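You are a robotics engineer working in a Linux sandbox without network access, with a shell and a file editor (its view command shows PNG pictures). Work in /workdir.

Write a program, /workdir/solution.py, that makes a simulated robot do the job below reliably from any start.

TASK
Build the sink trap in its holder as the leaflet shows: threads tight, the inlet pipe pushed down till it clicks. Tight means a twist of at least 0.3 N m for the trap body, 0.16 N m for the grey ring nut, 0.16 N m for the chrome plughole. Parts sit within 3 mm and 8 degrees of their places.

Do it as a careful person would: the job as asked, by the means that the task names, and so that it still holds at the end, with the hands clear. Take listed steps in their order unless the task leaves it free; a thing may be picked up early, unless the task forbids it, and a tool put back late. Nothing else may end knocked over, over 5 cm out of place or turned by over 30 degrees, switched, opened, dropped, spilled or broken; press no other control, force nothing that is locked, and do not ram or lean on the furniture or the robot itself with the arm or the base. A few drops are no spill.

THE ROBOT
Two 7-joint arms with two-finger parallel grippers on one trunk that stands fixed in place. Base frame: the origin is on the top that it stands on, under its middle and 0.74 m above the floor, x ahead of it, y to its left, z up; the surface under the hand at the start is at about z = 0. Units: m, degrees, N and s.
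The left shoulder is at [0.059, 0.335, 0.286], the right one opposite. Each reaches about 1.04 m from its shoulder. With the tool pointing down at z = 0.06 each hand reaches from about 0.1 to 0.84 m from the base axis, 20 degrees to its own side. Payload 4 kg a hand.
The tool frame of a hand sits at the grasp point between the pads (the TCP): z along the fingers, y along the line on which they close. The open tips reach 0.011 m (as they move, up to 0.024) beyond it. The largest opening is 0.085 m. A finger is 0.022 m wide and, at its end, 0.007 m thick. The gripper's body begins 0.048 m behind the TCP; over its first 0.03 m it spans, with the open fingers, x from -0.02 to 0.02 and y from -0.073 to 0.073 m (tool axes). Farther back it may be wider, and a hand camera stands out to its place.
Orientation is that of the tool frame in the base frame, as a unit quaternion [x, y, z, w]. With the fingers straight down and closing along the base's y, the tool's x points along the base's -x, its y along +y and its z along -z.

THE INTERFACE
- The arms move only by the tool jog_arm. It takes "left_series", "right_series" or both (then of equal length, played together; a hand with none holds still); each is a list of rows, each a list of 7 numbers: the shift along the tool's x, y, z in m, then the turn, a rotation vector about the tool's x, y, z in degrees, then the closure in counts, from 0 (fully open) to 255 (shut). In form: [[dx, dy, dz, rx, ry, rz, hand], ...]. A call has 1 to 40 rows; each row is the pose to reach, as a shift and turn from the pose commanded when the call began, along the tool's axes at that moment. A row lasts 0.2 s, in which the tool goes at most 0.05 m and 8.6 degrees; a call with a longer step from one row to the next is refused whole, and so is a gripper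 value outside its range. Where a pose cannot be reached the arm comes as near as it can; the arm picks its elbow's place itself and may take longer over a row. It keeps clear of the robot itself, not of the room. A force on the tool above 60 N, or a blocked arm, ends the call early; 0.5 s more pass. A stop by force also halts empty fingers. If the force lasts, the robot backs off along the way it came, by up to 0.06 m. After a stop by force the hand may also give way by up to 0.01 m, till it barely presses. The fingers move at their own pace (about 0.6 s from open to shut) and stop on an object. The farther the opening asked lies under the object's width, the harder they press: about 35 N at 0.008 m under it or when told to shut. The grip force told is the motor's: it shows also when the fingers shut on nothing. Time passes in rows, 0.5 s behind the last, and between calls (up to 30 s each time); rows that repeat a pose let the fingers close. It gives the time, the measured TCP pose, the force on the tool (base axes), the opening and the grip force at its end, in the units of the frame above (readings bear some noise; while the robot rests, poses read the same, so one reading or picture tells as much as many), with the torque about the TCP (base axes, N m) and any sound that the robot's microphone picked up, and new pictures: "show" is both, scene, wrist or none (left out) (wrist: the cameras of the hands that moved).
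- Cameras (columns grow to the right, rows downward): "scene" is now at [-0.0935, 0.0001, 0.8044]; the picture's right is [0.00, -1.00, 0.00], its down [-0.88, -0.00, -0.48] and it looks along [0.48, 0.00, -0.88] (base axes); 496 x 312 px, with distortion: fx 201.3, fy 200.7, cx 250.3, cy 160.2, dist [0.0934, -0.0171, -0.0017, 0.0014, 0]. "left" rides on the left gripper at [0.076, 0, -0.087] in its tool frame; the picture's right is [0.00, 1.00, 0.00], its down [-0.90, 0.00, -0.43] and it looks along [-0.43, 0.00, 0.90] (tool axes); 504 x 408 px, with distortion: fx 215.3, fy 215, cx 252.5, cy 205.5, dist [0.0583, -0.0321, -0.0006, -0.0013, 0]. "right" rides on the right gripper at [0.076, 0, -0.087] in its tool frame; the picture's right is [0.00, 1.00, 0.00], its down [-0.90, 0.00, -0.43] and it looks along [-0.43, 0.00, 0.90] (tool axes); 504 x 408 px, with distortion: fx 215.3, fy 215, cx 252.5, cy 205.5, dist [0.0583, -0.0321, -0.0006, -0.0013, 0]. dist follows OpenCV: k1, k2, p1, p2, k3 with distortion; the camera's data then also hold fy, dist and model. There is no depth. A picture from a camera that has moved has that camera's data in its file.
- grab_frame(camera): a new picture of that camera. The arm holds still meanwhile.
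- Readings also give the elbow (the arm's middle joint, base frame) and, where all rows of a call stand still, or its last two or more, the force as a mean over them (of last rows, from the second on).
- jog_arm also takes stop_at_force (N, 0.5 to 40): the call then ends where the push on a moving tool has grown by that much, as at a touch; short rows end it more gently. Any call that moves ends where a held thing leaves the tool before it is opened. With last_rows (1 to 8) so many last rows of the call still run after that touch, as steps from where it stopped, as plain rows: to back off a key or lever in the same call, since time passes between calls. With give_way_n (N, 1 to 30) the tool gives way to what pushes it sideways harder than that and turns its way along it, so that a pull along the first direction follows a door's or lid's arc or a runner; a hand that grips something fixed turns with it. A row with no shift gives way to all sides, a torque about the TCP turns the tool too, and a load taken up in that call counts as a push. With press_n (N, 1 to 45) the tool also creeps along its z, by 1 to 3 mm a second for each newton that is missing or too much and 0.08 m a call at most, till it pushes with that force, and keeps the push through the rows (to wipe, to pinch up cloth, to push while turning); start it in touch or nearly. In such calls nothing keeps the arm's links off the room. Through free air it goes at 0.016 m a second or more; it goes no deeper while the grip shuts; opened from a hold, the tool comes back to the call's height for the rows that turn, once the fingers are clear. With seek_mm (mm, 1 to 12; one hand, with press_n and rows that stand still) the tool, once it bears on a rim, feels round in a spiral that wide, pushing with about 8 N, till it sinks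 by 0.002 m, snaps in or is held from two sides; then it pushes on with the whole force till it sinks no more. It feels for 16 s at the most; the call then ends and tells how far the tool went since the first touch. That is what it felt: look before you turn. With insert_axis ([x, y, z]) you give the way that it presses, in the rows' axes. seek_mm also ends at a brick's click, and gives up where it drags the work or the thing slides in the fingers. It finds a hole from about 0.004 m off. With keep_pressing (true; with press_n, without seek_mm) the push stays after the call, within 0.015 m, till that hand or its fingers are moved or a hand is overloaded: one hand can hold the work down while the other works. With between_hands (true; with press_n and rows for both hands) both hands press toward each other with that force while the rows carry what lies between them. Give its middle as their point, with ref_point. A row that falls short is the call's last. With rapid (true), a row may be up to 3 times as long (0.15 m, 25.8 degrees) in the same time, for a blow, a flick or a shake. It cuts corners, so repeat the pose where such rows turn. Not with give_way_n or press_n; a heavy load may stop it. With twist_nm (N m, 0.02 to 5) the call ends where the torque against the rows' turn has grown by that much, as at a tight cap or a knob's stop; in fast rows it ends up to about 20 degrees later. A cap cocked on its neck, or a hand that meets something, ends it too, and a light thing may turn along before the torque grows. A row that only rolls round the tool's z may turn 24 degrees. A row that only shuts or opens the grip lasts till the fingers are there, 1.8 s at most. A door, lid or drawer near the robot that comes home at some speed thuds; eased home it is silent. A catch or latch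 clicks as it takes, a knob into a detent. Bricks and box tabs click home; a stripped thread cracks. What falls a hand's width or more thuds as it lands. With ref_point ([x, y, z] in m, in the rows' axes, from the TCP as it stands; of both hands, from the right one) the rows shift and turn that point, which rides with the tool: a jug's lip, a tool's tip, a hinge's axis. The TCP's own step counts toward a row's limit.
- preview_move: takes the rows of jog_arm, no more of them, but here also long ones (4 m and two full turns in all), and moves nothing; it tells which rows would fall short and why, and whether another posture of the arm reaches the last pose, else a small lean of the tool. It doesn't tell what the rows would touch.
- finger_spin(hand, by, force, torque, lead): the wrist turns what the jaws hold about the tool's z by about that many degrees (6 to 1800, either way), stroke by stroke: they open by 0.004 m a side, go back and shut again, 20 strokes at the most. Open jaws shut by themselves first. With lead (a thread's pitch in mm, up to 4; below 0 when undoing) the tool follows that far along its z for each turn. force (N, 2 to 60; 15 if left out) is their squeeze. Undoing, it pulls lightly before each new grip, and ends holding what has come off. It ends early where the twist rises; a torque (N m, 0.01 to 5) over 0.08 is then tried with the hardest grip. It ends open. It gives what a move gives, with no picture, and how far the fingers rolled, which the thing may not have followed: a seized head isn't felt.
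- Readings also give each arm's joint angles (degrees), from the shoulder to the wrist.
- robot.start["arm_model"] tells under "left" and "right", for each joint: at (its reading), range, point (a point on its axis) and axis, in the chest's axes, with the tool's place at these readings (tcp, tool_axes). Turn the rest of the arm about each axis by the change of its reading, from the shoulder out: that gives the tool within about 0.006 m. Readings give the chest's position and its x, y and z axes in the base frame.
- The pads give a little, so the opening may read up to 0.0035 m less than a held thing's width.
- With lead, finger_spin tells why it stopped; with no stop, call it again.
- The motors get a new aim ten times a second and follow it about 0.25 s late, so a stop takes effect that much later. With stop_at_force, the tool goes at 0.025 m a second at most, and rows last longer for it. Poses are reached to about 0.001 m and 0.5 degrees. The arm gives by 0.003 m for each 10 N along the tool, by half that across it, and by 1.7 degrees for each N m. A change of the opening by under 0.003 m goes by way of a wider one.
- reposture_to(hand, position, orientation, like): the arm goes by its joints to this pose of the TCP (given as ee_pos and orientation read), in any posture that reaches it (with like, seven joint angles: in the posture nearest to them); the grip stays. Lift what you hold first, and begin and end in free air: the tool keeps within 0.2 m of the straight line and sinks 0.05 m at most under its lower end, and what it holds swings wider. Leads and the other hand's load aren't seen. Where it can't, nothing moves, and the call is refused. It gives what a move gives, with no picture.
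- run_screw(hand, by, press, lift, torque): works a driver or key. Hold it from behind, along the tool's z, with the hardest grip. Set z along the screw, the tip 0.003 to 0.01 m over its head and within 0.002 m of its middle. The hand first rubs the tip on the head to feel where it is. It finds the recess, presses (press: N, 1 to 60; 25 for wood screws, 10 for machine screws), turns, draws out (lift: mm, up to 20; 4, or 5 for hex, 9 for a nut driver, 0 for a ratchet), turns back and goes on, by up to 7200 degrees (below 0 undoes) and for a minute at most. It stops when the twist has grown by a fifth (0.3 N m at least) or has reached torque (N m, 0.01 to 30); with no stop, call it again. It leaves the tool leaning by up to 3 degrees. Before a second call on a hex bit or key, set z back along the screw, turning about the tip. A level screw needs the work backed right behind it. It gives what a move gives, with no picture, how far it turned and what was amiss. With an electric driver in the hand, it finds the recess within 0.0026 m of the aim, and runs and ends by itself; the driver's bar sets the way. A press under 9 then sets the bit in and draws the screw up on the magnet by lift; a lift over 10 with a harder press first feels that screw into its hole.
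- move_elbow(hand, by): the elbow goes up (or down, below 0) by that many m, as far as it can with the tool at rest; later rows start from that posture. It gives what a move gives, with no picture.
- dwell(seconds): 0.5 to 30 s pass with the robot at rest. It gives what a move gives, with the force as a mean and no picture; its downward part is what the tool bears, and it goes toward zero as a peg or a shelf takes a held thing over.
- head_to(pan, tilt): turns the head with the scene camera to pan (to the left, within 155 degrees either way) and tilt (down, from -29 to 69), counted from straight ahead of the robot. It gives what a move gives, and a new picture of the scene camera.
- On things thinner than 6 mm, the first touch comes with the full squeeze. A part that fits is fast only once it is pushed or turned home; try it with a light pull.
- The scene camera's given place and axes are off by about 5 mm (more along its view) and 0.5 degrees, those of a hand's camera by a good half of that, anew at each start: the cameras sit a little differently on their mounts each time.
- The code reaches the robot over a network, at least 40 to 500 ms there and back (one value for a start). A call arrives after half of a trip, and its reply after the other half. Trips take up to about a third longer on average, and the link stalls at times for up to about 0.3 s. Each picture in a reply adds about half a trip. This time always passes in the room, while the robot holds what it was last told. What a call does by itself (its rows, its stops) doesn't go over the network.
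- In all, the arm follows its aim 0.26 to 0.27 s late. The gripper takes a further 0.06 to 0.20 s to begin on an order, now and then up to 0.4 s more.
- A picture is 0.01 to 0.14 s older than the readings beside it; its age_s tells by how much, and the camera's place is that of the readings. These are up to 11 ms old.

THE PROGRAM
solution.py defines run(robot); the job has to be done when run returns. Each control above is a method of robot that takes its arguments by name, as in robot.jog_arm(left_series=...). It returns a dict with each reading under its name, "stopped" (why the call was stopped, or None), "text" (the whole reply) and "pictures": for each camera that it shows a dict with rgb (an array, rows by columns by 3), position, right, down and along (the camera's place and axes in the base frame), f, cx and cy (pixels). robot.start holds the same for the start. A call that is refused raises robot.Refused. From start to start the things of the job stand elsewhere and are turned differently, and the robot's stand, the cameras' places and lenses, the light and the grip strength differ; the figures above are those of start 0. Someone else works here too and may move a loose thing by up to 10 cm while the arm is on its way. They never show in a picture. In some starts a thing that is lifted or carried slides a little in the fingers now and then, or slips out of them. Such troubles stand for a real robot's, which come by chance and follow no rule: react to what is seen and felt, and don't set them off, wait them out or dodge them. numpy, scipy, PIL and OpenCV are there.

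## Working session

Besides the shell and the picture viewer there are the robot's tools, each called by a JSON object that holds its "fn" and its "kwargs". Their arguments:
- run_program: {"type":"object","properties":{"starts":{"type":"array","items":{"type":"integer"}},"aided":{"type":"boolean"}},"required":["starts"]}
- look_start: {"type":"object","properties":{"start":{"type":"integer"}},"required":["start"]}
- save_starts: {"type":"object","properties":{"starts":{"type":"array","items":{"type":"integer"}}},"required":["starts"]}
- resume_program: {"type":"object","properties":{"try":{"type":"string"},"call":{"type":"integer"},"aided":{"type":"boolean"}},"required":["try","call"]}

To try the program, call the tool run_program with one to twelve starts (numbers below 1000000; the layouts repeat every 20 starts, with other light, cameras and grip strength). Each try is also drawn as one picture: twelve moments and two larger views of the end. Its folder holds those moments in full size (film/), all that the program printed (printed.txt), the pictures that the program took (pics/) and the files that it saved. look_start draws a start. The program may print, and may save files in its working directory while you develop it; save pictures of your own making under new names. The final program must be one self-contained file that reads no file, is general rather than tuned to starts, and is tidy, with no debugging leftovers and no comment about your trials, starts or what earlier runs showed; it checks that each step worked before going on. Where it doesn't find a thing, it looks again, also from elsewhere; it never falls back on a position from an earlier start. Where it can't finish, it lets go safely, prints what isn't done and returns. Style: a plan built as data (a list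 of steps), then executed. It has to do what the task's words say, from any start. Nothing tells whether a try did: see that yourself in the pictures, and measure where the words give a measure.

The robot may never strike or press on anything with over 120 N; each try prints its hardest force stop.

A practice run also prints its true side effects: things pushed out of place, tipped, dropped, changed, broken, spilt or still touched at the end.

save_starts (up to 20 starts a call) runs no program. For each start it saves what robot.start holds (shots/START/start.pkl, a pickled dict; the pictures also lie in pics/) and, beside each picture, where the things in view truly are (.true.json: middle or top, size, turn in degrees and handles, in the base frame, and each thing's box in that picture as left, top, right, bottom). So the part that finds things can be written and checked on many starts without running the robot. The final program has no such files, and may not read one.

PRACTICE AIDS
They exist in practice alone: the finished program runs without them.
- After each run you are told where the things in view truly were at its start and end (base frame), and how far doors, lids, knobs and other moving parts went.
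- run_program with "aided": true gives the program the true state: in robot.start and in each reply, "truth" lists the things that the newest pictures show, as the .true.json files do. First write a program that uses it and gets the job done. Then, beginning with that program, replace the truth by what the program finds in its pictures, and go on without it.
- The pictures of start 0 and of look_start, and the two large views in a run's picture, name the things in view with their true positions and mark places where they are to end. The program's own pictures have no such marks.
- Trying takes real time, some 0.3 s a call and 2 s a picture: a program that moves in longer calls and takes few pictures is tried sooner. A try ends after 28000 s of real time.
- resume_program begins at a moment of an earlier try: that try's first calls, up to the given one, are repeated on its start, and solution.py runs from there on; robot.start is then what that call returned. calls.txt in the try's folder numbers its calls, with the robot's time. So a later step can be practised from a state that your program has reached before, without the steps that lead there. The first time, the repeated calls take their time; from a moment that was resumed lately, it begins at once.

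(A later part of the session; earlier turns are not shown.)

```bash
cd /workdir && wc -l src/*.py && cat src/30_job.py
```

```text
   58 src/00_head.py
  132 src/05_shapes.py
  363 src/10_vision.py
  251 src/20_motion.py
   64 src/25_table.py
  723 src/30_job.py
 1591 total


# ---------------------------------------------------------------- the job


@dataclass(frozen=True, eq=False)
class Fitting:
    """How a part is held and where it goes; heights are those of its foot."""
    shape: Shape
    width: float  # between the pads
    tips: float  # height of the finger tips above its foot
    entry: float  # where it first can touch what is already built
    seat: float  # where it comes to rest
    home: float = 0.0  # where it is when screwed tight
    twist: float = 0.0  # N m to tighten it with
    yaw: float = 0.0  # its turn when it is set in, if it is not round
    bite: float = 0.0  # how far the tips go on past their place

    @property
    def name(self):
        return self.shape.name

    @property
    def opening(self):
        return self.width + 0.02

    @property
    def sweep(self):
        """Points on the hand before and after it closes on the part."""
        return np.vstack([hand_points(self.opening), hand_points(self.width)])


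TRAP_BOTTOM = Fitting(BOTTOM, 0.058, 0.028, 0.020, 0.006)
BLACK_RING = Fitting(RING, 0.0597, -0.001, 0.058, 0.044)
# The body is tight a little short of three turns, which brings its outlet round to the right.
TRAP_BODY = Fitting(BODY, 0.054, 0.056, 0.058, 0.055, home=0.049, twist=0.48, yaw=-97.5)
RED_SEAL = Fitting(SEAL, 0.0404, 0.006, 0.121, 0.117)
RING_NUT = Fitting(NUT, 0.0568, 0.003, 0.128, 0.1193, home=0.114, twist=0.3)
INLET_PIPE = Fitting(PIPE, 0.0487, 0.058, 0.132, 0.0865)
CHROME_PLUGHOLE = Fitting(PLUGHOLE, 0.058, 0.018, 0.159, 0.150, home=0.1435, twist=0.28)
BLUE_STOPPER = Fitting(STOPPER, 0.014, 0.019, 0.171, 0.162)

# Where a toppled part is held, as height along its axis and width: on its side, and upside down.
WAISTS = {BOTTOM: ((0.03, 0.058), (0.02, 0.058)), RING: ((0.002, 0.0597),) * 2, BODY: ((0.068, 0.054), (0.003, 0.06)),
          SEAL: ((0.0055, 0.0404),) * 2, NUT: ((0.009, 0.0568),) * 2, PIPE: ((0.062, 0.0487), (0.012, 0.032)),
          PLUGHOLE: ((0.0235, 0.058), (0.006, 0.037)), STOPPER: ((0.0105, 0.042),) * 2}

PITCH_RANGES = ((-75, -57), (-12, 30))  # beyond them the hand meets the table; between them the elbow sinks
EASY_ROLL = 130.0  # beyond it the elbow swings out
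THREAD_TURN = 1080.0
STROKE = 206.0
CUP_HEIGHT = 0.1465
SQUEEZE = 0.01
IN_HAND = np.array([0.002, 0.0003, 0.002, 0.003, 0.04, 0.05])
IN_HOLDER = np.array([0.002, 0.002, 0.002, 0.04, 0.04, 0.1])


def righting_pitch(up):
    """The hand's pitch that sets a held part upright, given the part's axis in the tool frame."""
    return wrap(math.degrees(math.atan2(-up[0], -up[2])) + 50) - 50


def workable(pitch):
    """The nearest pitch that a hand can have on the table."""
    return min((float(np.clip(pitch, *span)) for span in PITCH_RANGES), key=lambda near: abs(near - pitch))


def setting_pitch(shape, up):
    """The hand's pitch for setting a held part down: upright if need be by a fall, or else first on its side."""
    pitch = righting_pitch(up)
    if workable(pitch) - pitch > 45:
        pitch += min((tilt for tilt, _ in TOPPLED[shape]), default=90)
    return workable(pitch)


def hidden_from(stance, point, obstacles):
    return clearance(np.linspace(point, stance.apply(CAMERA), 20)[2:], obstacles) < 0.015


def cheapest_first(options):
    return [option for cost, option in sorted(options, key=lambda entry: entry[0]) if cost < math.inf]


class Job:
    def __init__(self, robot):
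        self.link = Link(robot)
        self.left, self.right = self.arms = Arm(self.link, "left"), Arm(self.link, "right")
        self.worker = self.left
        self.holder = {}  # its pose as each arm sees it
        self.loose = {}  # poses of the parts on the table
        self.built = {}  # poses in the holder's frame
        self.fixed = np.zeros((0, 4))  # posts for everything else
        self.missed = []  # stances in which a part could not be taken
        self.held = None
        self.grip = None  # the held part's pose in the tool frame

    def use(self, arm):
        for other in self.arms:
            if other is not arm:
                other.park()
        self.worker = arm
        return arm

    def axis(self, arm):
        return self.holder[arm].foot

    def parts(self):
        return {**self.loose, **{shape: self.holder[self.left].carrying(pose) for shape, pose in self.built.items()}}

    def obstacles(self, without=None):
        return np.vstack([self.fixed] + [posts(shape, pose) for shape, pose in self.parts().items() if shape is not without])

    def discomfort(self, arm, stance, points, obstacles, roll_limit=EASY_ROLL):
        """A cost for a stance; infinite if it is out of reach or the hand has no room."""
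        other = self.left if arm is self.right else self.right
        roll = abs(arm.roll(stance))
        if (roll > roll_limit or arm.stretch(stance) < 0.255
                or arm.stretch(stance.at(TRAVEL_HEIGHT)) > (0.5 if stance.bent_back else 0.72)
                or np.linalg.norm((stance.wrist - other.shoulder)[:2]) < 0.18
                or np.any(stance.wrist[:2] < WORK_AREA[0]) or np.any(stance.wrist[:2] > WORK_AREA[1])):
            return math.inf
        room = clearance(stance.apply(points), obstacles)
        if room < 0.0005:
            return math.inf
        return (3 * max(0.0, 1 - room / 0.02) ** 2 + (roll / 110) ** 4 + 8 * (roll > EASY_ROLL)
                + 2 * abs(arm.stretch(stance) - 0.42))

    def glide(self, arm, stance, points):
        """Goes to a stance as low as the things on the way allow these points of the tool's frame to pass."""
        start = arm.stance.shifted(UP * 0.02)
        floor = min(start.position[2], stance.position[2])
        marks = [start] + arm.way(start.at(floor), stance.at(floor), 0.015)
        obstacles = self.obstacles()
        heights = np.array([mark.position[2] + lift_needed(mark.apply(points), obstacles, 0.015) for mark in marks])
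        heights[-1] = max(heights[-1], stance.position[2])
        steps = np.abs(np.arange(len(marks))[:, None] - np.arange(len(marks)))
        heights = np.max(heights - 0.02 * np.maximum(steps - 1, 0), axis=1)
        route = arm.way(arm.stance, start.at(heights[0]), 0.015)
        route += [mark.at(height) for mark, height in zip(marks[1:], heights[1:])]
        if arm.follow(route + arm.way(route[-1], stance, 0.015) + [stance]):
            raise Trouble(f"the {arm.name} arm was stopped on its way")

    # ------------------------------------------------------------ looking

    def overview(self, places=((0.32, 0.33), (0.40, 0.12), (0.20, 0.10))):
        views = []
        for arm in self.arms:
            self.use(arm).opening = FULL_GAP
            for x, y in places:
                arm.travel(Stance(np.array([x, y * arm.side, 0.32]), 90 * arm.side))
                views.append(arm.look())
        return views

    def second_overview(self):
        return self.overview(((0.45, 0.3), (0.3, 0.2), (0.32, 0.0)))

    def measure_holder(self, arm, rough):
        """Looks at the holder from all round, which also tells how the hand's camera sits."""
        self.use(arm)
        views = []
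        for roll, height, back in ((-100, 0.2, 0.05), (-100, 0.12, 0.02), (0, 0.12, 0.02),
                                   (0, 0.2, 0.0), (100, 0.2, 0.05), (100, 0.12, 0.02)):
            stance = arm.upright_at(at_height(rough.foot, height), roll * arm.side)
            stance = stance.shifted(back * heading(stance.yaw))
            if not views:
                arm.travel(stance)
            arm.move(stance)
            views.append(arm.look())
        start = likeliest(refine(HOLDER, upright(rough.foot, rough.yaw + turn), views, ON_TABLE, (8, 5, 3, 3, 2, 2))
                          for turn in (0, 90))
        pose = refine(HOLDER, start, views, ON_TABLE, (8, 5, 3, 2, 1.5, 1, 1), arm.mount)
        print("   holder", arm.name, pose.foot.round(4), round(pose.yaw, 1), round(pose.score, 2))
        if pose.score < 0.6:
            raise Trouble("the holder is not seen clearly")
        self.holder[arm] = upright(pose.foot, wrap(pose.yaw, 180))
        return views

    def survey(self):
        for arm in self.arms:
            arm.park()
        views = self.overview()
        rough = find_things([HOLDER], views, count=3) or find_things([HOLDER], self.second_overview(), count=3)
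        if not rough:
            raise Trouble("the holder is not found")
        close = [view for arm in reversed(self.arms) for view in self.measure_holder(arm, rough[HOLDER])]
        self.loose = find_things(PARTS, views, taken=[self.axis(self.left)])
        missing = [shape for shape in PARTS if shape not in self.loose]
        if missing:
            taken = [self.axis(self.left)] + [pose.foot for pose in self.loose.values()]
            self.loose.update(find_things(missing, self.second_overview(), taken=taken))
        print("   loose", [(shape.name[-6:], round(pose.score, 2)) for shape, pose in self.loose.items()])
        self.fixed = posts(HOLDER, self.holder[self.left])
        if RING in self.loose and self.loose[RING].foot[2] > 0.005:
            rest = fit_resting(REST, upright(at_height(self.loose[RING].foot, 0)), views + close, 0.002, 90)
            self.fixed = np.vstack([self.fixed, posts(REST, rest)])
        self.fixed = np.vstack([self.fixed, map_clutter(views + close, self.obstacles())])

    def look_round(self, place):
        """Views of a place from two sides."""
        spans = {arm: np.linalg.norm((place - arm.shoulder)[:2]) for arm in self.arms}
        arm = self.use(min(self.arms, key=lambda each: abs(spans[each] - 0.42) - 0.1 * (each is self.worker)))
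        above = arm.shoulder + np.clip(spans[arm], 0.28, 0.6) * heading(bearing(place - arm.shoulder))
        arm.rise(TRAVEL_HEIGHT)
        arm.opening = FULL_GAP
        views = []
        for roll in (-70, 70):
            arm.travel(arm.upright_at(at_height(above, TRAVEL_HEIGHT), roll))
            views.append(arm.look())
        return views

    def viewpoints(self, arm, place):
        """Up to three stances for seeing a place closely from different sides."""
        obstacles, points = self.obstacles(), hand_points(FULL_GAP)
        options, chosen = [], []
        for yaw, back in itertools.product(range(0, 360, 20), (0.01, 0.06)):
            stance = Stance(at_height(place - back * heading(yaw), 0.105), yaw)
            stance = stance.shifted(UP * lift_needed(stance.apply(points), obstacles, 0.02))
            hidden = hidden_from(stance, place + UP * 0.04, obstacles)
            effort = self.discomfort(arm, stance, points, obstacles)
            options.append((stance.position[2] + 0.5 * back + 0.2 * hidden + 0.01 * effort, stance))
        for stance in cheapest_first(options):
            if all(abs(wrap(stance.yaw - other.yaw)) > 70 for other in chosen):
                chosen.append(stance)
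        return sorted(chosen[:3], key=lambda stance: -arm.roll(stance) * arm.roll(arm.stance))

    def look_closely(self, place):
        arm = max(self.arms, key=lambda each: (len(self.viewpoints(each, place)), each is self.worker))
        views = []
        for stance in self.viewpoints(arm, place):
            if not views:
                self.use(arm).opening = FULL_GAP
                arm.travel(stance)
            self.glide(arm, stance, hand_points(FULL_GAP))
            views.append(arm.look())
        return views

    def without_parts(self, views):
        """The views with the parts left out whose places are known."""
        for view, (shape, pose) in itertools.product(views, self.parts().items()):
            view.hide(map(pose.apply, shape.pieces))
        return views

    def candidates(self, shape, last):
        """Poses that a part may have, however it lies: first round where it was, then on the whole table."""
        looks = [(lambda: self.look_round(last.foot), last.foot[:2] + [[-0.17], [0.17]])] if last else []
        visited = []
        for look, area in looks + [(self.overview, WORK_AREA), (self.second_overview, WORK_AREA)]:
            places = find_fallen(shape, self.without_parts(look()), area, self.obstacles())
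            for place in [place for place in places if all(np.linalg.norm(place - other) > 0.02 for other in visited)][:2]:
                visited.append(place)
                yield fit_anyhow(shape, place, self.without_parts(self.look_closely(place)))

    def search(self, shape):
        """Finds a part anew."""
        best = upright(np.zeros(3))
        for pose in self.candidates(shape, self.loose.pop(shape, None)):
            print("   search", shape.name, pose.apply(UP * shape.height / 2).round(3), round(pose.tilt), round(bearing(pose.axes[:, 2])), round(pose.score, 2))
            best = likeliest([best, pose])
            if best.score > 0.55:
                break
        if best.score < 0.35:
            raise Trouble(f"the {shape.name} is not found")
        self.loose[shape] = best

    def in_plain_view(self, shape, view):
        pose = self.loose[shape]
        top = pose.apply(UP * shape.pivot)
        taller = self.obstacles(shape)
        taller = taller[taller[:, 3] > top[2] + 0.005]
        return (np.linalg.norm((view.origin - top)[:2]) < view.origin[2] - top[2]
                and sample(view.clear, view.project(pose.apply(shape.points))).min() > 0.99
                and clearance(np.linspace(top, view.origin, 40), taller) > shape.radius)

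    def watch(self, view, shapes):
        """Checks that those of these loose parts that should show in a view are still there."""
        for shape in shapes:
            if self.in_plain_view(shape, view) and fit_resting(shape, self.loose[shape], [view], 0.008, 0).score < 0.22:
                raise Astray(shape)

    def sight(self, arm, shape, least):
        """Notes exactly where the loose part under a hand is, and gives the view."""
        view, known = arm.look(), self.loose[shape]
        pose = likeliest([rated(shape, refine(shape, known, [view], ON_TABLE, (2, 1.5, 1, 1)), [view]),
                          fit_resting(shape, known, [view], 0.007, min(shape.period / 2, 30))])
        print("   sight", shape.name, round(pose.score, 2))
        if pose.score < least:
            raise Astray(shape)
        self.loose[shape] = pose
        return view

    def inspect(self, arm, fitting, height):
        """The pose, in the holder's frame, of a part that should be on top at this height; None if it is not seen."""
        holder, shape = self.holder[arm], fitting.shape
        above = at_height(holder.foot, max(height + shape.height + 0.045, 0.11))
        sense = math.copysign(1, arm.roll(arm.stance))
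        arm.rise(above[2])
        arm.opening = FULL_GAP
        for rolls in ((50, -50), (-100, 0)):
            arm.move(arm.upright_at(above, rolls[0] * sense))
            views = [arm.look()]
< truncated lines 309-430 >
...0]) > 0.0026 or np.linalg.norm(turn[:2]) > 2.5
        print("   inhand", shape.name, ((tops[1] - tops[0]) * 1000).round(1), turn.round(1), round(seen.score, 2), "SLID" * int(slid))
        if seen.score > 0.5:
            self.grip = seen if slid else self.grip.carrying(upright(np.zeros(3), turn[2]))
        return seen.score > 0.5

    # ------------------------------------------------------------ carrying and setting down

    def bulk(self):
        """Points on the hand and on what it holds, in the tool frame."""
        return np.vstack([hand_points(self.held.width), self.grip.apply(self.held.shape.points[::3])])

    def placings(self, arm, foot, turn=None):
        """Costs and stances for setting the held part down here, as nearly upright as the hand can tilt it,
        and turned as asked if it is not round."""
        pitch = setting_pitch(self.held.shape, self.grip.axes[:, 2])
        axes = Stance(foot, 0, pitch).axes
        offset = -axes @ self.grip.foot
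        offset[2] = max(offset[2], -foot[2] - (self.bulk() @ axes[2]).min())
        period = self.held.shape.period if turn is not None else 0
        yaws = np.arange(0, 360, period or 10) + (turn - bearing(axes @ self.grip.axes[:, 0]) if period else 0)
        obstacles, points = beside(self.obstacles(), foot), hand_points(self.held.width + 0.014)
        stances = [Stance(foot + yaw_matrix(yaw) @ offset, yaw, pitch) for yaw in yaws]
        return [(self.discomfort(arm, stance, points, obstacles), stance) for stance in stances]

    def carry(self, arm, stance):
        self.glide(arm, stance, self.bulk())
        self.check_hold(arm)

    def held_height(self, arm):
        return arm.tool.apply(self.grip.foot)[2]

    def lower(self, arm, height, force=3.0):
        """Lets the held part down till it bears on something, or till its foot is at this height."""
        arm.move(arm.stance.shifted(UP * (height - self.held_height(arm))), 0.0012, stop_at_force=force)
        self.check_hold(arm)

    def release(self, arm):
        """Opens the fingers, and notes the part as lying somewhere under them."""
        pose = arm.tool.carrying(self.grip)
        self.loose[self.held.shape] = upright(at_height(pose.foot, 0), pose.yaw)
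        arm.set_fingers(self.held.width + 0.014)
        self.held = self.grip = None

    def free_spot(self, arm):
        """A stance for putting the held part down where there is room and an upright hand reaches."""
        spots = floor_grid(np.array([[0.18, -0.4], [0.49, 0.33]]), 0.025).reshape(-1, 3)
        room = gaps(spots, self.obstacles(), 0.12)[0].min(axis=1)
        spans = np.array([np.linalg.norm((spots - each.shoulder)[:, :2], axis=1) for each in self.arms])
        handy = (spans.min(axis=0) > 0.29) & (np.linalg.norm(spots - self.axis(arm), axis=1) > 0.12) & (room > 0.045)
        wanted = 0.07 if abs(righting_pitch(self.grip.axes[:, 2])) < 15 else 0.12  # a part that is turned over may roll
        costs = 3 * np.linalg.norm((spots - arm.position)[:, :2], axis=1) + 60 * np.maximum(wanted - room, 0)
        stances = cheapest_first([(cost + effort, stance) for cost, spot in zip(costs[handy], spots[handy])
                                  for effort, stance in self.placings(arm, spot)])
        if not stances:
            raise Trouble(f"there is no room to put the {self.held.name} down")
        return stances[0]

    def put_aside(self, arm):
        stance = self.free_spot(arm)
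        print("   aside", self.held.name, stance.position.round(3), round(stance.yaw), round(stance.pitch), round(arm.roll(stance)))
        with contextlib.suppress(Dropped):
            if stance.bent_back:
                arm.travel(stance)
            self.carry(arm, stance.shifted(UP * 0.015))
            arm.move(stance.shifted(UP * -0.003), 0.0012, stop_at_force=3)
        self.release(arm)

    def seat(self, arm):
        """Lets the held part down into its seat, pushing it past a chamfer or feeling for the way in if need be."""
        seat = self.held.seat
        wiggle = [[0, 0, 0, 0, 0, angle] for angle in (0, 2, 4, 6, 8, 6, 4, 2, 0, -2, -4, -6, -8, -4, 0)]
        ways = [lambda: self.lower(arm, seat - 0.004, 3),
                lambda: self.lower(arm, seat - 0.004, 8),
                lambda: arm.jog(wiggle, press_n=6, twist_nm=0.2),
                lambda: arm.jog(np.zeros((3, 6)), press_n=8, seek_mm=3)]
        for way in ways:
            way()
            self.check_hold(arm)
            print("   seat", self.held.name, ways.index(way), round(1000 * (self.held_height(arm) - seat), 1))
            if self.held_height(arm) < seat + 0.002:
                return True
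        return False

    def stance_over_seat(self, arm, gap):
        """The stance with the held part this far above where it goes in; None if it needs another grip."""
        ways = cheapest_first(self.placings(arm, at_height(self.axis(arm), self.held.seat), self.holder[arm].yaw + self.held.yaw))
        if not ways or abs(ways[0].pitch) > 8:
            return None
        return ways[0].shifted(UP * (self.held.entry + gap - self.held.seat))

    def offer(self, arm):
        """Takes the held part to its seat; tells whether it went in."""
        for _ in range(2):
            stance = self.stance_over_seat(arm, 0.014)
            if stance is None:
                break
            self.carry(arm, stance)
            stance = self.check_grip(arm) and self.stance_over_seat(arm, 0.004)
            if not stance:
                break
            arm.settle(stance)
            if self.seat(arm):
                return True
        return False

    def set_in(self, fitting):
        """Gets a part to rest in its seat and lets go of it; gives the arm that did it."""
        shape = fitting.shape
        for _ in range(8):
            arm = self.pick(fitting)
            try:
                felt = self.held is fitting and self.offer(arm)
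                if not felt:
                    self.put_aside(arm)
                    continue
            except Dropped:
                print("   dropped", fitting.name)
                felt = False
            self.release(arm)
            by_holder = np.linalg.norm((arm.position - self.axis(arm))[:2]) < 0.06
            pose = self.inspect(arm, fitting, fitting.seat) if by_holder else None
            if felt if pose is None else (self.in_place(shape, pose, fitting.seat)
                                          and (shape is not BODY or abs(wrap(pose.yaw - fitting.yaw)) < 4)):
                del self.loose[shape]
                self.built[shape] = upright(UP * fitting.seat, fitting.yaw)
                return arm
            if pose:
                self.loose[shape] = self.holder[arm].carrying(pose)
        raise Trouble(f"the {fitting.name} could not be set in")

    # ------------------------------------------------------------ threads and the catch

    def regrip(self, arm, fitting, height, roll):
        """Opens, turns back and takes hold again of a part whose foot is at this height."""
        stance = arm.upright_at(at_height(self.axis(arm), height + fitting.tips + tip_length(fitting.width)), roll)
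        arm.opening = fitting.width + 0.014
        arm.swing(stance, 0.008)
        if np.linalg.norm(arm.position - stance.position) > 0.001:
            arm.settle(stance)
        arm.set_fingers(fitting.width - SQUEEZE)
        if not self.holds(arm, fitting):
            raise Trouble(f"the {fitting.name} is not where it was set in")

    @staticmethod
    def turn(arm, angle, pace, **options):
        """Turns clockwise; gives the angle done and whether the twist stopped it."""
        before = bearing(arm.axes[:, 1])
        rows = [[0, 0, 0, 0, 0, part] for part in np.linspace(0, angle, math.ceil(angle / pace) + 1)[1:]]
        stopped = arm.jog(rows, **options)
        return wrap(before - bearing(arm.axes[:, 1]) - angle / 2) + angle / 2, stopped

    def tighten(self, arm, fitting):
        """Turns slowly till the twist rises, then in small steps; tells whether the full twist was reached."""
        room = arm.roll(arm.stance) + 60
        if room > 0:
            self.turn(arm, min(room, 100), 2.5, twist_nm=0.12)
        while arm.roll(arm.stance) > -STROKE / 2:
            twist = arm.read("torque")[2]
            print("   twist", round(arm.roll(arm.stance), 1), twist)
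            if twist > fitting.twist:
                return True
            step = 4.0 if twist < fitting.twist - 0.15 else 2.0
            arm.jog([[0, 0, 0, 0, 0, step / 2]] + [[0, 0, 0, 0, 0, step]] * 2)
        return False

    def drive(self, fitting, height):
        """Screws a part on from this height, stroke by stroke, till it is tight."""
        arm = self.worker
        turned = np.interp(height, (fitting.home, fitting.seat), (THREAD_TURN, 0))
        for _ in range(12):
            self.regrip(arm, fitting, np.interp(turned, (0, THREAD_TURN), (fitting.seat, fitting.home)), STROKE / 2)
            free, stopped = min(STROKE, THREAD_TURN - 50 - turned), True
            if free > 10:
                angle, stopped = self.turn(arm, free, ROLL_STEP, press_n=5, twist_nm=0.2)
                turned += angle
                print("   stroke", round(turned), arm.position, arm.read("contact_force"), arm.read("torque"), stopped)
            if stopped and self.tighten(arm, fitting):
                arm.set_fingers(fitting.width + 0.014)
                return
        raise Trouble(f"the {fitting.name} does not get tight")

    def latch(self, arm, fitting, height):
        """Pushes down on the top part, ever harder, until the inlet pipe has clicked."""
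        if self.link.latched:
            return
        self.regrip(arm, fitting, height, arm.roll(arm.stance))
        for force in (5, 8, 12, 16, 20):
            if not self.link.latched:
                arm.jog(np.zeros((4, 6)), press_n=force)
        arm.set_fingers(fitting.width + 0.014)
        if not self.link.latched:
            raise Trouble("the inlet pipe does not click")

    def hold_pipe(self):
        """The left hand takes the pipe's cup from the side; gives the stance it came from."""
        arm = self.use(self.left)
        cup = at_height(self.axis(arm), CUP_HEIGHT)
        for yaw in range(-90, -140, -5):
            stance, waiting = (Stance(cup - short * heading(yaw), yaw, 89) for short in (0.007, 0.085))
            if min(np.linalg.norm((each.wrist - arm.shoulder)[:2]) for each in (stance, waiting)) > 0.265:
                break
        arm.rise(TRAVEL_HEIGHT)
        arm.opening = 0.07
        arm.travel(Stance(waiting.position, yaw, 65))
        arm.settle(waiting)
        stopped = arm.move(stance, 0.01, stop_at_force=6)
        if not stopped:
            arm.settle(stance)
            arm.set_fingers(INLET_PIPE.width - SQUEEZE, 3)
        if stopped or not self.holds(arm, INLET_PIPE):
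            raise Trouble("the left hand cannot take hold of the pipe")
        # Turned back into the middle of the holder's play, the catch bears none of the twist.
        arm.jog([[0, 0, 0, -angle, 0, 0] for angle in (1, 2, 3)], ref_point=[0, 0, 0.007])
        return waiting

    def drive_into_pipe(self, fitting, height):
        """One hand holds the pipe, whose catch would not stand the twist, while the other screws."""
        waiting = self.hold_pipe()
        self.worker = self.right
        self.right.travel(self.right.upright_at(self.axis(self.right), STROKE / 2))
        self.drive(fitting, height)
        self.left.set_fingers(0.07)
        self.left.move(waiting)
        self.use(self.left).move(Stance(at_height(waiting.position, TRAVEL_HEIGHT), waiting.yaw, 65))
        self.left.travel(self.left.upright_at(self.axis(self.left), 50))
        self.latch(self.left, fitting, fitting.home)

    def height_left(self, fitting, height):
        """How far a part that has been made fast is seen to stand above the height where it belongs."""
        pose = self.inspect(self.worker, fitting, height) or upright(UP * height)
        excess = pose.apply(UP * fitting.shape.pivot)[2] - fitting.shape.pivot - height
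        if not self.in_place(fitting.shape, pose, height + max(excess, 0.0)):
            raise Trouble(f"the {fitting.name} is fast but not in its place")
        self.built[fitting.shape] = upright(UP * height, fitting.yaw)
        return excess

    # ------------------------------------------------------------ steps

    def clear_sweep(self, fitting):
        """Moves a tall part out of the circle that the outlet sweeps."""
        pose = self.loose.get(fitting.shape)
        if pose and np.linalg.norm(pose.foot - self.axis(self.left)) < 0.1:
            self.put_aside(self.pick(fitting))

    def screw(self, fitting, drive):
        self.set_in(fitting)
        height = fitting.seat
        for _ in range(3):
            drive(self, fitting, height)
            excess = self.height_left(fitting, fitting.home)
            if excess < 0.0015:
                return
            height = fitting.home + excess - 0.001
        raise Trouble(f"the {fitting.name} is tight but not fully on")

    def click(self, fitting):
        self.link.latched = False
        self.latch(self.set_in(fitting), fitting, fitting.seat)
        if self.height_left(fitting, fitting.seat) > 0.003:
            raise Trouble(f"the {fitting.name} has clicked but stands too high")

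    def close(self, fitting):
        self.latch(self.set_in(fitting), fitting, fitting.seat)

    def withdraw(self):
        """Puts down what is held and takes both hands away."""
        if self.held:
            self.put_aside(self.worker)
        for arm in sorted(self.arms, key=lambda each: abs(each.stance.pitch)):
            if arm.read("finger_force") > 5:
                arm.set_fingers(arm.gap + 0.02)
            arm.park()


PLAN = [
    ("find the holder and the parts", Job.survey),
    ("set the trap bottom into the holder", Job.set_in, TRAP_BOTTOM),
    ("lay the black ring over its thread", Job.set_in, BLACK_RING),
    ("make room for the outlet", Job.clear_sweep, INLET_PIPE),
    ("screw on the trap body", Job.screw, TRAP_BODY, Job.drive),
    ("lay in the red seal", Job.set_in, RED_SEAL),
    ("screw on the grey ring nut", Job.screw, RING_NUT, Job.drive),
    ("push in the inlet pipe till it clicks", Job.click, INLET_PIPE),
    ("screw in the chrome plughole", Job.screw, CHROME_PLUGHOLE, Job.drive_into_pipe),
    ("put in the blue stopper", Job.close, BLUE_STOPPER),
]


def run(robot):
    job = Job(robot)
    for index, (task, action, *arguments) in enumerate(PLAN):
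        try:
            action(job, *arguments)
        except (Trouble, robot.Refused) as trouble:
            print(f"stopped because {trouble}; not done: " + "; ".join(step[0] for step in PLAN[index:]))
            break
        print(f"done: {task}")
    try:
        job.withdraw()
    except (Trouble, robot.Refused) as trouble:
        print(f"the hands are not parked because {trouble}")
```

```bash
cd /workdir && cat src/20_motion.py && cat dev/x6.py && cat build.sh
```

```text
# ---------------------------------------------------------------- arms

FULL_GAP = 0.085
UPPER_ARM, FOREARM, WRIST_LENGTH = 0.421, 0.314, 0.309
CAMERA = np.array([0.076, 0.0, -0.087])  # in the tool frame
TRAVEL_HEIGHT = 0.3
ROLL_STEP = 12.5  # degrees a row; faster rolls make the elbow swing out


@dataclass
class Stance:
    """A pose of the tool: fingers down and turned by yaw; pitch leans their tips away from the camera."""
    position: np.ndarray
    yaw: float
    pitch: float = 0.0

    @property
    def axes(self):
        return yaw_matrix(self.yaw) @ turn_matrix([0, -math.radians(self.pitch), 0]) @ np.diag([-1.0, 1.0, -1.0])

    @property
    def wrist(self):
        return self.position - WRIST_LENGTH * self.axes[:, 2]

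    @property
    def bent_back(self):
        """Whether it needs the wrist bent backward, which only a change of posture brings about."""
        return self.pitch < -30

    def apply(self, points):
        return points @ self.axes.T + self.position

    def at(self, height):
        return Stance(at_height(self.position, height), self.yaw, self.pitch)

    def shifted(self, shift):
        return Stance(self.position + shift, self.yaw, self.pitch)


def tip_length(gap):
    """How far the finger tips reach beyond the TCP at this opening."""
    return 0.0572 * math.sqrt(1 - ((gap / 2 - 0.0056) / 0.0572) ** 2) - 0.0327


class Link:
    """The connection to the robot, with its newest readings."""

    def __init__(self, robot):
        self.robot = robot
        self.reading = dict(robot.start)
        self.latched = False  # whether a catch was last heard to take

    def call(self, control, **arguments):
        reply = getattr(self.robot, control)(**arguments)
        self.reading.update(reply)
        for sound in re.findall("snap|click|pop", str(reply.get("heard"))):
            self.latched = sound != "pop"
        return reply


class Arm:
    def __init__(self, link, name):
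        self.link, self.name = link, name
        self.side = 1 if name == "left" else -1
        self.shoulder = np.array([0.059, 0.335 * self.side, 0.286])
        self.aim, self.aim_axes = self.position, self.axes
        self.opening = FULL_GAP
        self.mount = np.zeros(6)

    def read(self, what):
        return np.array(self.link.reading[f"{self.name}_{what}"], float)

    @property
    def position(self):
        return self.read("ee_pos")

    @property
    def axes(self):
        return Rotation.from_quat(self.read("orientation")).as_matrix()

    @property
    def tool(self):
        return Pose(self.position, self.axes)

    @property
    def stance(self):
        """The commanded pose."""
        yaw = bearing(self.aim_axes[:, 1]) - 90
        return Stance(self.aim, yaw, math.degrees(math.atan2(self.aim_axes[:, 2] @ heading(yaw), -self.aim_axes[2, 2])))

    @property
    def gap(self):
        return float(self.read("finger_gap"))

    def stretch(self, stance):
        """How near the wrist comes to the shoulder on its way down to this stance."""
        ahead, aside, above = stance.wrist - self.shoulder
        return math.hypot(ahead, aside, max(above, 0.0))

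    def roll(self, stance):
        """The last joint's angle in this stance with the elbow up; positive is anticlockwise."""
        return wrap(stance.yaw + 180 - bearing(stance.wrist - self.shoulder))

    def posture(self, stance):
        """The joint angles for a stance with the elbow up."""
        reach = stance.wrist - self.shoulder
        span = min(np.linalg.norm(reach), UPPER_ARM + FOREARM - 0.001)
        bend = math.acos((span ** 2 - UPPER_ARM ** 2 - FOREARM ** 2) / (2 * UPPER_ARM * FOREARM))
        lean = math.acos(reach[2] / span) - math.atan2(FOREARM * math.sin(bend), UPPER_ARM + FOREARM * math.cos(bend))
        forearm = yaw_matrix(bearing(reach)) @ turn_matrix([0, lean + bend, 0])
        wrist = Rotation.from_matrix(forearm.T @ stance.axes @ yaw_matrix(180)).as_euler("ZYZ", degrees=True)
        if stance.bent_back:
            wrist = wrap(wrist * [1, -1, 1] + [180, 0, 180])
        return np.r_[-self.side * bearing(reach), np.degrees([lean, 0, bend]), wrist * [self.side, 1, self.side]]

    def upright_at(self, position, roll):
        return Stance(position, wrap(roll - 180 + bearing(position - self.shoulder)))

    def series(self, rows):
        closure = float(np.clip(255 * (1 - self.opening / FULL_GAP), 0, 255))
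        return {f"{self.name}_series": [[float(value) for value in row] + [closure] for row in rows]}

    def jog(self, rows, **options):
        """Plays rows of shift and turn, and keeps track of the commanded pose that they count from."""
        stopped = self.link.call("jog_arm", **self.series(rows), **options)["stopped"]
        last = np.array(rows[-1], float)
        self.aim = self.aim + self.aim_axes @ last[:3]
        self.aim_axes = self.aim_axes @ turn_matrix(np.radians(last[3:]))
        shift = self.position - self.aim
        turn = Rotation.from_matrix(self.axes @ self.aim_axes.T).as_rotvec()
        lost = stopped or np.linalg.norm(turn) > 0.025
        sure = not (lost or "press_n" in options or np.linalg.norm(shift) > 0.002)
        if "press_n" in options and not (stopped or "seek_mm" in options):
            shift = shift * UP  # sideways the tool has only given way
        self.aim = self.aim + shift * (min(1.0, 0.3 + 7 * np.linalg.norm(last[:3])) if sure else 1.0)
        self.aim_axes = turn_matrix(turn * (1.0 if lost else 0.25)) @ self.aim_axes
        return stopped

    def way(self, start, end, step=0.035):
        """Stances from one to the other, curving round the shoulder and turning as the last joint allows."""
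        reaches = [(stance.position - self.shoulder) * [1, 1, 0] for stance in (start, end)]
        swings, spans = [bearing(reach) for reach in reaches], np.linalg.norm(reaches, axis=1)
        allowed = self.roll(end) - self.roll(start) + swings[1] - swings[0]
        ends = np.array([[swings[0], spans[0], start.position[2], start.yaw, start.pitch],
                         [swings[1], spans[1], end.position[2],
                          start.yaw + allowed + wrap(end.yaw - start.yaw - allowed), end.pitch]])
        change = ends[1] - ends[0]
        length = np.linalg.norm(change[:3] * [math.radians(spans.max()), 1, 1])
        count = max(1, math.ceil(max(length / step, math.hypot(*change[3:]) / 7.5)))
        return [Stance(at_height(self.shoulder + span * heading(swing), z), yaw, pitch)
                for swing, span, z, yaw, pitch in np.linspace(*ends, count + 1)[1:]]

    def rows_for(self, stances):
        return [np.r_[self.aim_axes.T @ (stance.position - self.aim),
                      Rotation.from_matrix(self.aim_axes.T @ stance.axes).as_rotvec(degrees=True)]
                for stance in stances]

    def follow(self, stances, **options):
        """Passes through the stances; gives the reason if it was stopped on the way."""
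        first = self.rows_for(stances[:1])[0]
        excess = max(np.linalg.norm(first[:3]) / 0.045, np.linalg.norm(first[3:]) / 8.3)
        if excess > 1:
            self.jog(np.linspace(0, first, math.ceil(excess) + 1)[1:], **options)
        for first in range(0, len(stances), 40):
            stopped = self.jog(self.rows_for(stances[first:first + 40]), **options)
            if stopped and "left the tool" in stopped:
                raise Dropped("a part has left the fingers")
            if stopped:
                return stopped
        return None

    def move(self, stance, step=0.035, **options):
        return self.follow(self.way(self.stance, stance, step) + ([] if options else [stance]), **options)

    def swing(self, stance, lift=0.0):
        """Sets the fingers, rolls round a little higher up, and comes down to a stance close by."""
        angle = self.roll(self.stance) - self.roll(stance)
        rolls = [[0, 0, -lift, 0, 0, part] for part in np.linspace(0, angle, math.ceil(abs(angle) / ROLL_STEP) + 1)]
        descent = self.way(Stance(self.aim + UP * lift, stance.yaw), stance, 0.012)
        return self.jog([np.zeros(6)] + rolls + self.rows_for(descent + [stance]))

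    def settle(self, stance):
        """Moves to a stance and makes up for what is missing."""
        for _ in range(3):
            self.move(stance)
            if np.linalg.norm((self.aim - stance.position)[:2]) < 0.0003:
                return

    def rise(self, height):
        if self.aim[2] < height - 0.004:
            self.move(self.stance.at(height))

    def travel(self, stance):
        """Goes over everything on the table to above a stance."""
        self.rise(TRAVEL_HEIGHT)
        if self.stance.bent_back != stance.bent_back:
            # The wrist changes over in the arm's own plane, above the middle of the table.
            bent = Stance(np.array([0.444, -0.123 * self.side, TRAVEL_HEIGHT]), 130 * self.side, -75)
            straight = Stance(at_height(bent.wrist, TRAVEL_HEIGHT + 0.08), bent.yaw)
            self.go(straight if stance.bent_back else bent)
            self.reposture(bent if stance.bent_back else straight)
        self.go(stance.at(max(TRAVEL_HEIGHT, stance.position[2])))

    def go(self, stance):
        if self.move(stance):
            raise Trouble(f"the {self.name} arm was stopped on its way")

    def reposture(self, stance):
        """Goes to a stance by the joints; where no way is found, it raises the elbow and tries again."""
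        for _ in range(4):
            try:
                stopped = self.link.call("reposture_to", hand=self.name, position=stance.position.tolist(),
                                         orientation=Rotation.from_matrix(stance.axes).as_quat().tolist(),
                                         like=self.posture(stance).tolist())["stopped"]
                if not (stopped and "left the tool" in stopped):
                    break
            except self.link.robot.Refused:
                self.link.call("move_elbow", hand=self.name, by=0.1)
        self.aim, self.aim_axes = self.position, self.axes
        if np.linalg.norm(self.position - stance.position) > 0.02:
            raise Trouble(f"the {self.name} arm cannot change its posture")

    def can_reach(self, stance):
        rows = self.rows_for(self.way(self.stance, stance)[::2] + [stance])
        return "every row is in reach" in self.link.robot.preview_move(**self.series(rows))["text"]

    def park(self):
        """Goes aside, into the posture with the elbow up."""
        rest = Stance(np.array([0.25, 0.62 * self.side, 0.36]), 150 * self.side)
        if np.linalg.norm(self.position - rest.position) < 0.01:
            return
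        if self.stance.bent_back or abs(self.read("joint angles")[6] + self.side * self.roll(self.stance)) < 60:
            self.travel(rest)
        self.rise(rest.position[2])
        self.reposture(rest)

    def set_fingers(self, opening, rows=2):
        self.opening = min(opening, FULL_GAP)
        self.jog(np.zeros((rows, 6)))

    def look(self):
        picture = self.link.call("grab_frame", camera=self.name)["pictures"][self.name]
        return View(picture, self.mount, [self.tool.apply(piece) for piece in hand_pieces(self.gap)])

    def look_at_fingers(self):
        """A view in the tool's own frame."""
        view = self.look()
        view.origin, view.axes = self.tool.inverse().apply(view.origin), view.axes @ self.axes
        return view

# ---- experiment: the first pass on each thread is cut short
_drive = Job.drive
CUT = set()
def _drive2(job, fitting, height):
    if fitting in CUT: return _drive(job, fitting, height)
    CUT.add(fitting); arm = job.worker; turned = 0
    for _ in range(3):
        job.regrip(arm, fitting, np.interp(turned, (0, THREAD_TURN), (fitting.seat, fitting.home)), STROKE / 2)
        turned += job.turn(arm, STROKE, ROLL_STEP, press_n=5, twist_nm=0.2)[0]
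    arm.set_fingers(fitting.width + 0.014)
Job.drive = _drive2
PLAN = [tuple(_drive2 if x is _drive else x for x in step) for step in PLAN]
#!/bin/bash
# build.sh [dev]
cd /workdir
if [ "$1" = dev ]; then cat src/*.py dev/wrap.py > solution.py; else cat src/*.py | grep -v 'print("   ' > solution.py; fi
python3 -m py_compile solution.py && wc -l solution.py
```

```bash
cd /workdir && sed -n 238,365p src/30_job.py
```

```text
        """The views with the parts left out whose places are known."""
        for view, (shape, pose) in itertools.product(views, self.parts().items()):
            view.hide(map(pose.apply, shape.pieces))
        return views

    def candidates(self, shape, last):
        """Poses that a part may have, however it lies: first round where it was, then on the whole table."""
        looks = [(lambda: self.look_round(last.foot), last.foot[:2] + [[-0.17], [0.17]])] if last else []
        visited = []
        for look, area in looks + [(self.overview, WORK_AREA), (self.second_overview, WORK_AREA)]:
            places = find_fallen(shape, self.without_parts(look()), area, self.obstacles())
            for place in [place for place in places if all(np.linalg.norm(place - other) > 0.02 for other in visited)][:2]:
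                visited.append(place)
                yield fit_anyhow(shape, place, self.without_parts(self.look_closely(place)))

    def search(self, shape):
        """Finds a part anew."""
        best = upright(np.zeros(3))
        for pose in self.candidates(shape, self.loose.pop(shape, None)):
            print("   search", shape.name, pose.apply(UP * shape.height / 2).round(3), round(pose.tilt), round(bearing(pose.axes[:, 2])), round(pose.score, 2))
            best = likeliest([best, pose])
            if best.score > 0.55:
                break
        if best.score < 0.35:
            raise Trouble(f"the {shape.name} is not found")
        self.loose[shape] = best

    def in_plain_view(self, shape, view):
        pose = self.loose[shape]
        top = pose.apply(UP * shape.pivot)
        taller = self.obstacles(shape)
        taller = taller[taller[:, 3] > top[2] + 0.005]
        return (np.linalg.norm((view.origin - top)[:2]) < view.origin[2] - top[2]
                and sample(view.clear, view.project(pose.apply(shape.points))).min() > 0.99
                and clearance(np.linspace(top, view.origin, 40), taller) > shape.radius)

    def watch(self, view, shapes):
        """Checks that those of these loose parts that should show in a view are still there."""
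        for shape in shapes:
            if self.in_plain_view(shape, view) and fit_resting(shape, self.loose[shape], [view], 0.008, 0).score < 0.22:
                raise Astray(shape)

    def sight(self, arm, shape, least):
        """Notes exactly where the loose part under a hand is, and gives the view."""
        view, known = arm.look(), self.loose[shape]
        pose = likeliest([rated(shape, refine(shape, known, [view], ON_TABLE, (2, 1.5, 1, 1)), [view]),
                          fit_resting(shape, known, [view], 0.007, min(shape.period / 2, 30))])
        print("   sight", shape.name, round(pose.score, 2))
        if pose.score < least:
            raise Astray(shape)
        self.loose[shape] = pose
        return view

    def inspect(self, arm, fitting, height):
        """The pose, in the holder's frame, of a part that should be on top at this height; None if it is not seen."""
        holder, shape = self.holder[arm], fitting.shape
        above = at_height(holder.foot, max(height + shape.height + 0.045, 0.11))
        sense = math.copysign(1, arm.roll(arm.stance))
        arm.rise(above[2])
        arm.opening = FULL_GAP
        for rolls in ((50, -50), (-100, 0)):
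            arm.move(arm.upright_at(above, rolls[0] * sense))
            views = [arm.look()]
            arm.swing(arm.upright_at(above, rolls[1] * sense))
            views.append(arm.look())
            pose = fit_freely(shape, holder.carrying(upright(UP * height, fitting.yaw)), views, IN_HOLDER)
            print("   seen", fitting.name, ((pose.foot - holder.foot - UP * height) * 1000).round(1), round(pose.tilt, 1), round(pose.yaw, 1), round(pose.score, 2))
            if pose.score > 0.58 and paint_match(shape, pose, views, alone=False)[0] > 0.3:
                return holder.inverse().carrying(pose)
        return None

    @staticmethod
    def in_place(shape, pose, height):
        return np.linalg.norm(pose.apply(UP * shape.pivot) - UP * (height + shape.pivot)) < 0.003 and pose.tilt < 6

    # ------------------------------------------------------------ picking up

    def as_it_lies(self, fitting):
        """How a loose part must be held, which is otherwise if it has toppled."""
        tilt = self.loose[fitting.shape].tilt
        if tilt < 25:
            return fitting
        waist, width = WAISTS[fitting.shape][tilt > 120]
        return replace(fitting, tips=waist, width=width, bite=0.008)

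    def grasp(self, fitting, yaw, pitch):
        """The stance for taking a loose part, with the finger tips clear of the table and the holder's plate."""
        stance = Stance(self.loose[fitting.shape].apply(UP * fitting.tips), yaw, pitch)
        stance = stance.shifted((fitting.bite - tip_length(fitting.width)) * stance.axes[:, 2])
        plate = self.fixed[(self.fixed[:, 3] < 0.007) & (self.fixed[:, 2] > MAP_CELL)]
        return stance.shifted(UP * lift_needed(stance.apply(fitting.sweep), plate, 0.0008))

    def grasps(self, fitting):
        """The ways to take a loose part, as arm and stance, the best first."""
        pose = self.loose[fitting.shape]
        obstacles = beside(self.obstacles(fitting.shape), pose.foot)
        ways = []
        for pitch, yaw in itertools.product((-10, 0, 15, 30), np.arange(0, 360, 10) + bearing(pose.axes[:, 2])):
            stance = self.grasp(fitting, yaw, pitch)
            up = stance.axes.T @ pose.axes[:, 2]
            if abs(up[1]) > 0.25:
                continue
            righting = righting_pitch(up)
            awkward = (100 * up[1] ** 2 + 400 * stance.apply(UP * tip_length(fitting.width))[2] + 2 * (abs(righting) > 8)
                       + abs(righting) / 30 + abs(righting - workable(righting)) / 4)
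            awkward += 3 * hidden_from(stance, pose.apply(UP * fitting.shape.pivot) + UP * 0.02, obstacles)
            awkward += 2 * sum(np.linalg.norm((stance.position - other.position)[:2]) < 0.03 and abs(wrap(yaw - other.yaw)) < 40
                               for other in self.missed)
            for arm in self.arms:
                cost = awkward + self.discomfort(arm, stance, fitting.sweep, obstacles, 160) + 0.15 * (arm is not self.worker)
                if fitting is TRAP_BODY:
                    placed = Stance(self.axis(arm), yaw - pose.yaw + self.holder[arm].yaw + fitting.yaw)
                    cost += (arm.roll(placed) / 100) ** 6 + 2 * math.sin(math.radians(yaw - pose.yaw)) ** 2
                ways.append((cost, (arm, stance)))
        return cheapest_first(ways)

    def hover(self, fitting, stance):
        """The stance with the open fingers just above a part and its neighbours."""
        points = stance.apply(hand_points(fitting.opening))
        top = self.loose[fitting.shape].apply(fitting.shape.points)[:, 2].max()
        lift = max(top + 0.025 - points[:, 2].min(), lift_needed(points, self.obstacles(), 0.015))
        return stance.shifted(UP * lift)

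    def approach(self, fitting):
        """Brings a hand high above a loose part; gives the arm and the stance it will grasp in."""
        for arm, stance in self.grasps(fitting)[:12]:
            self.use(arm).travel(stance)
            if arm.can_reach(stance):
```

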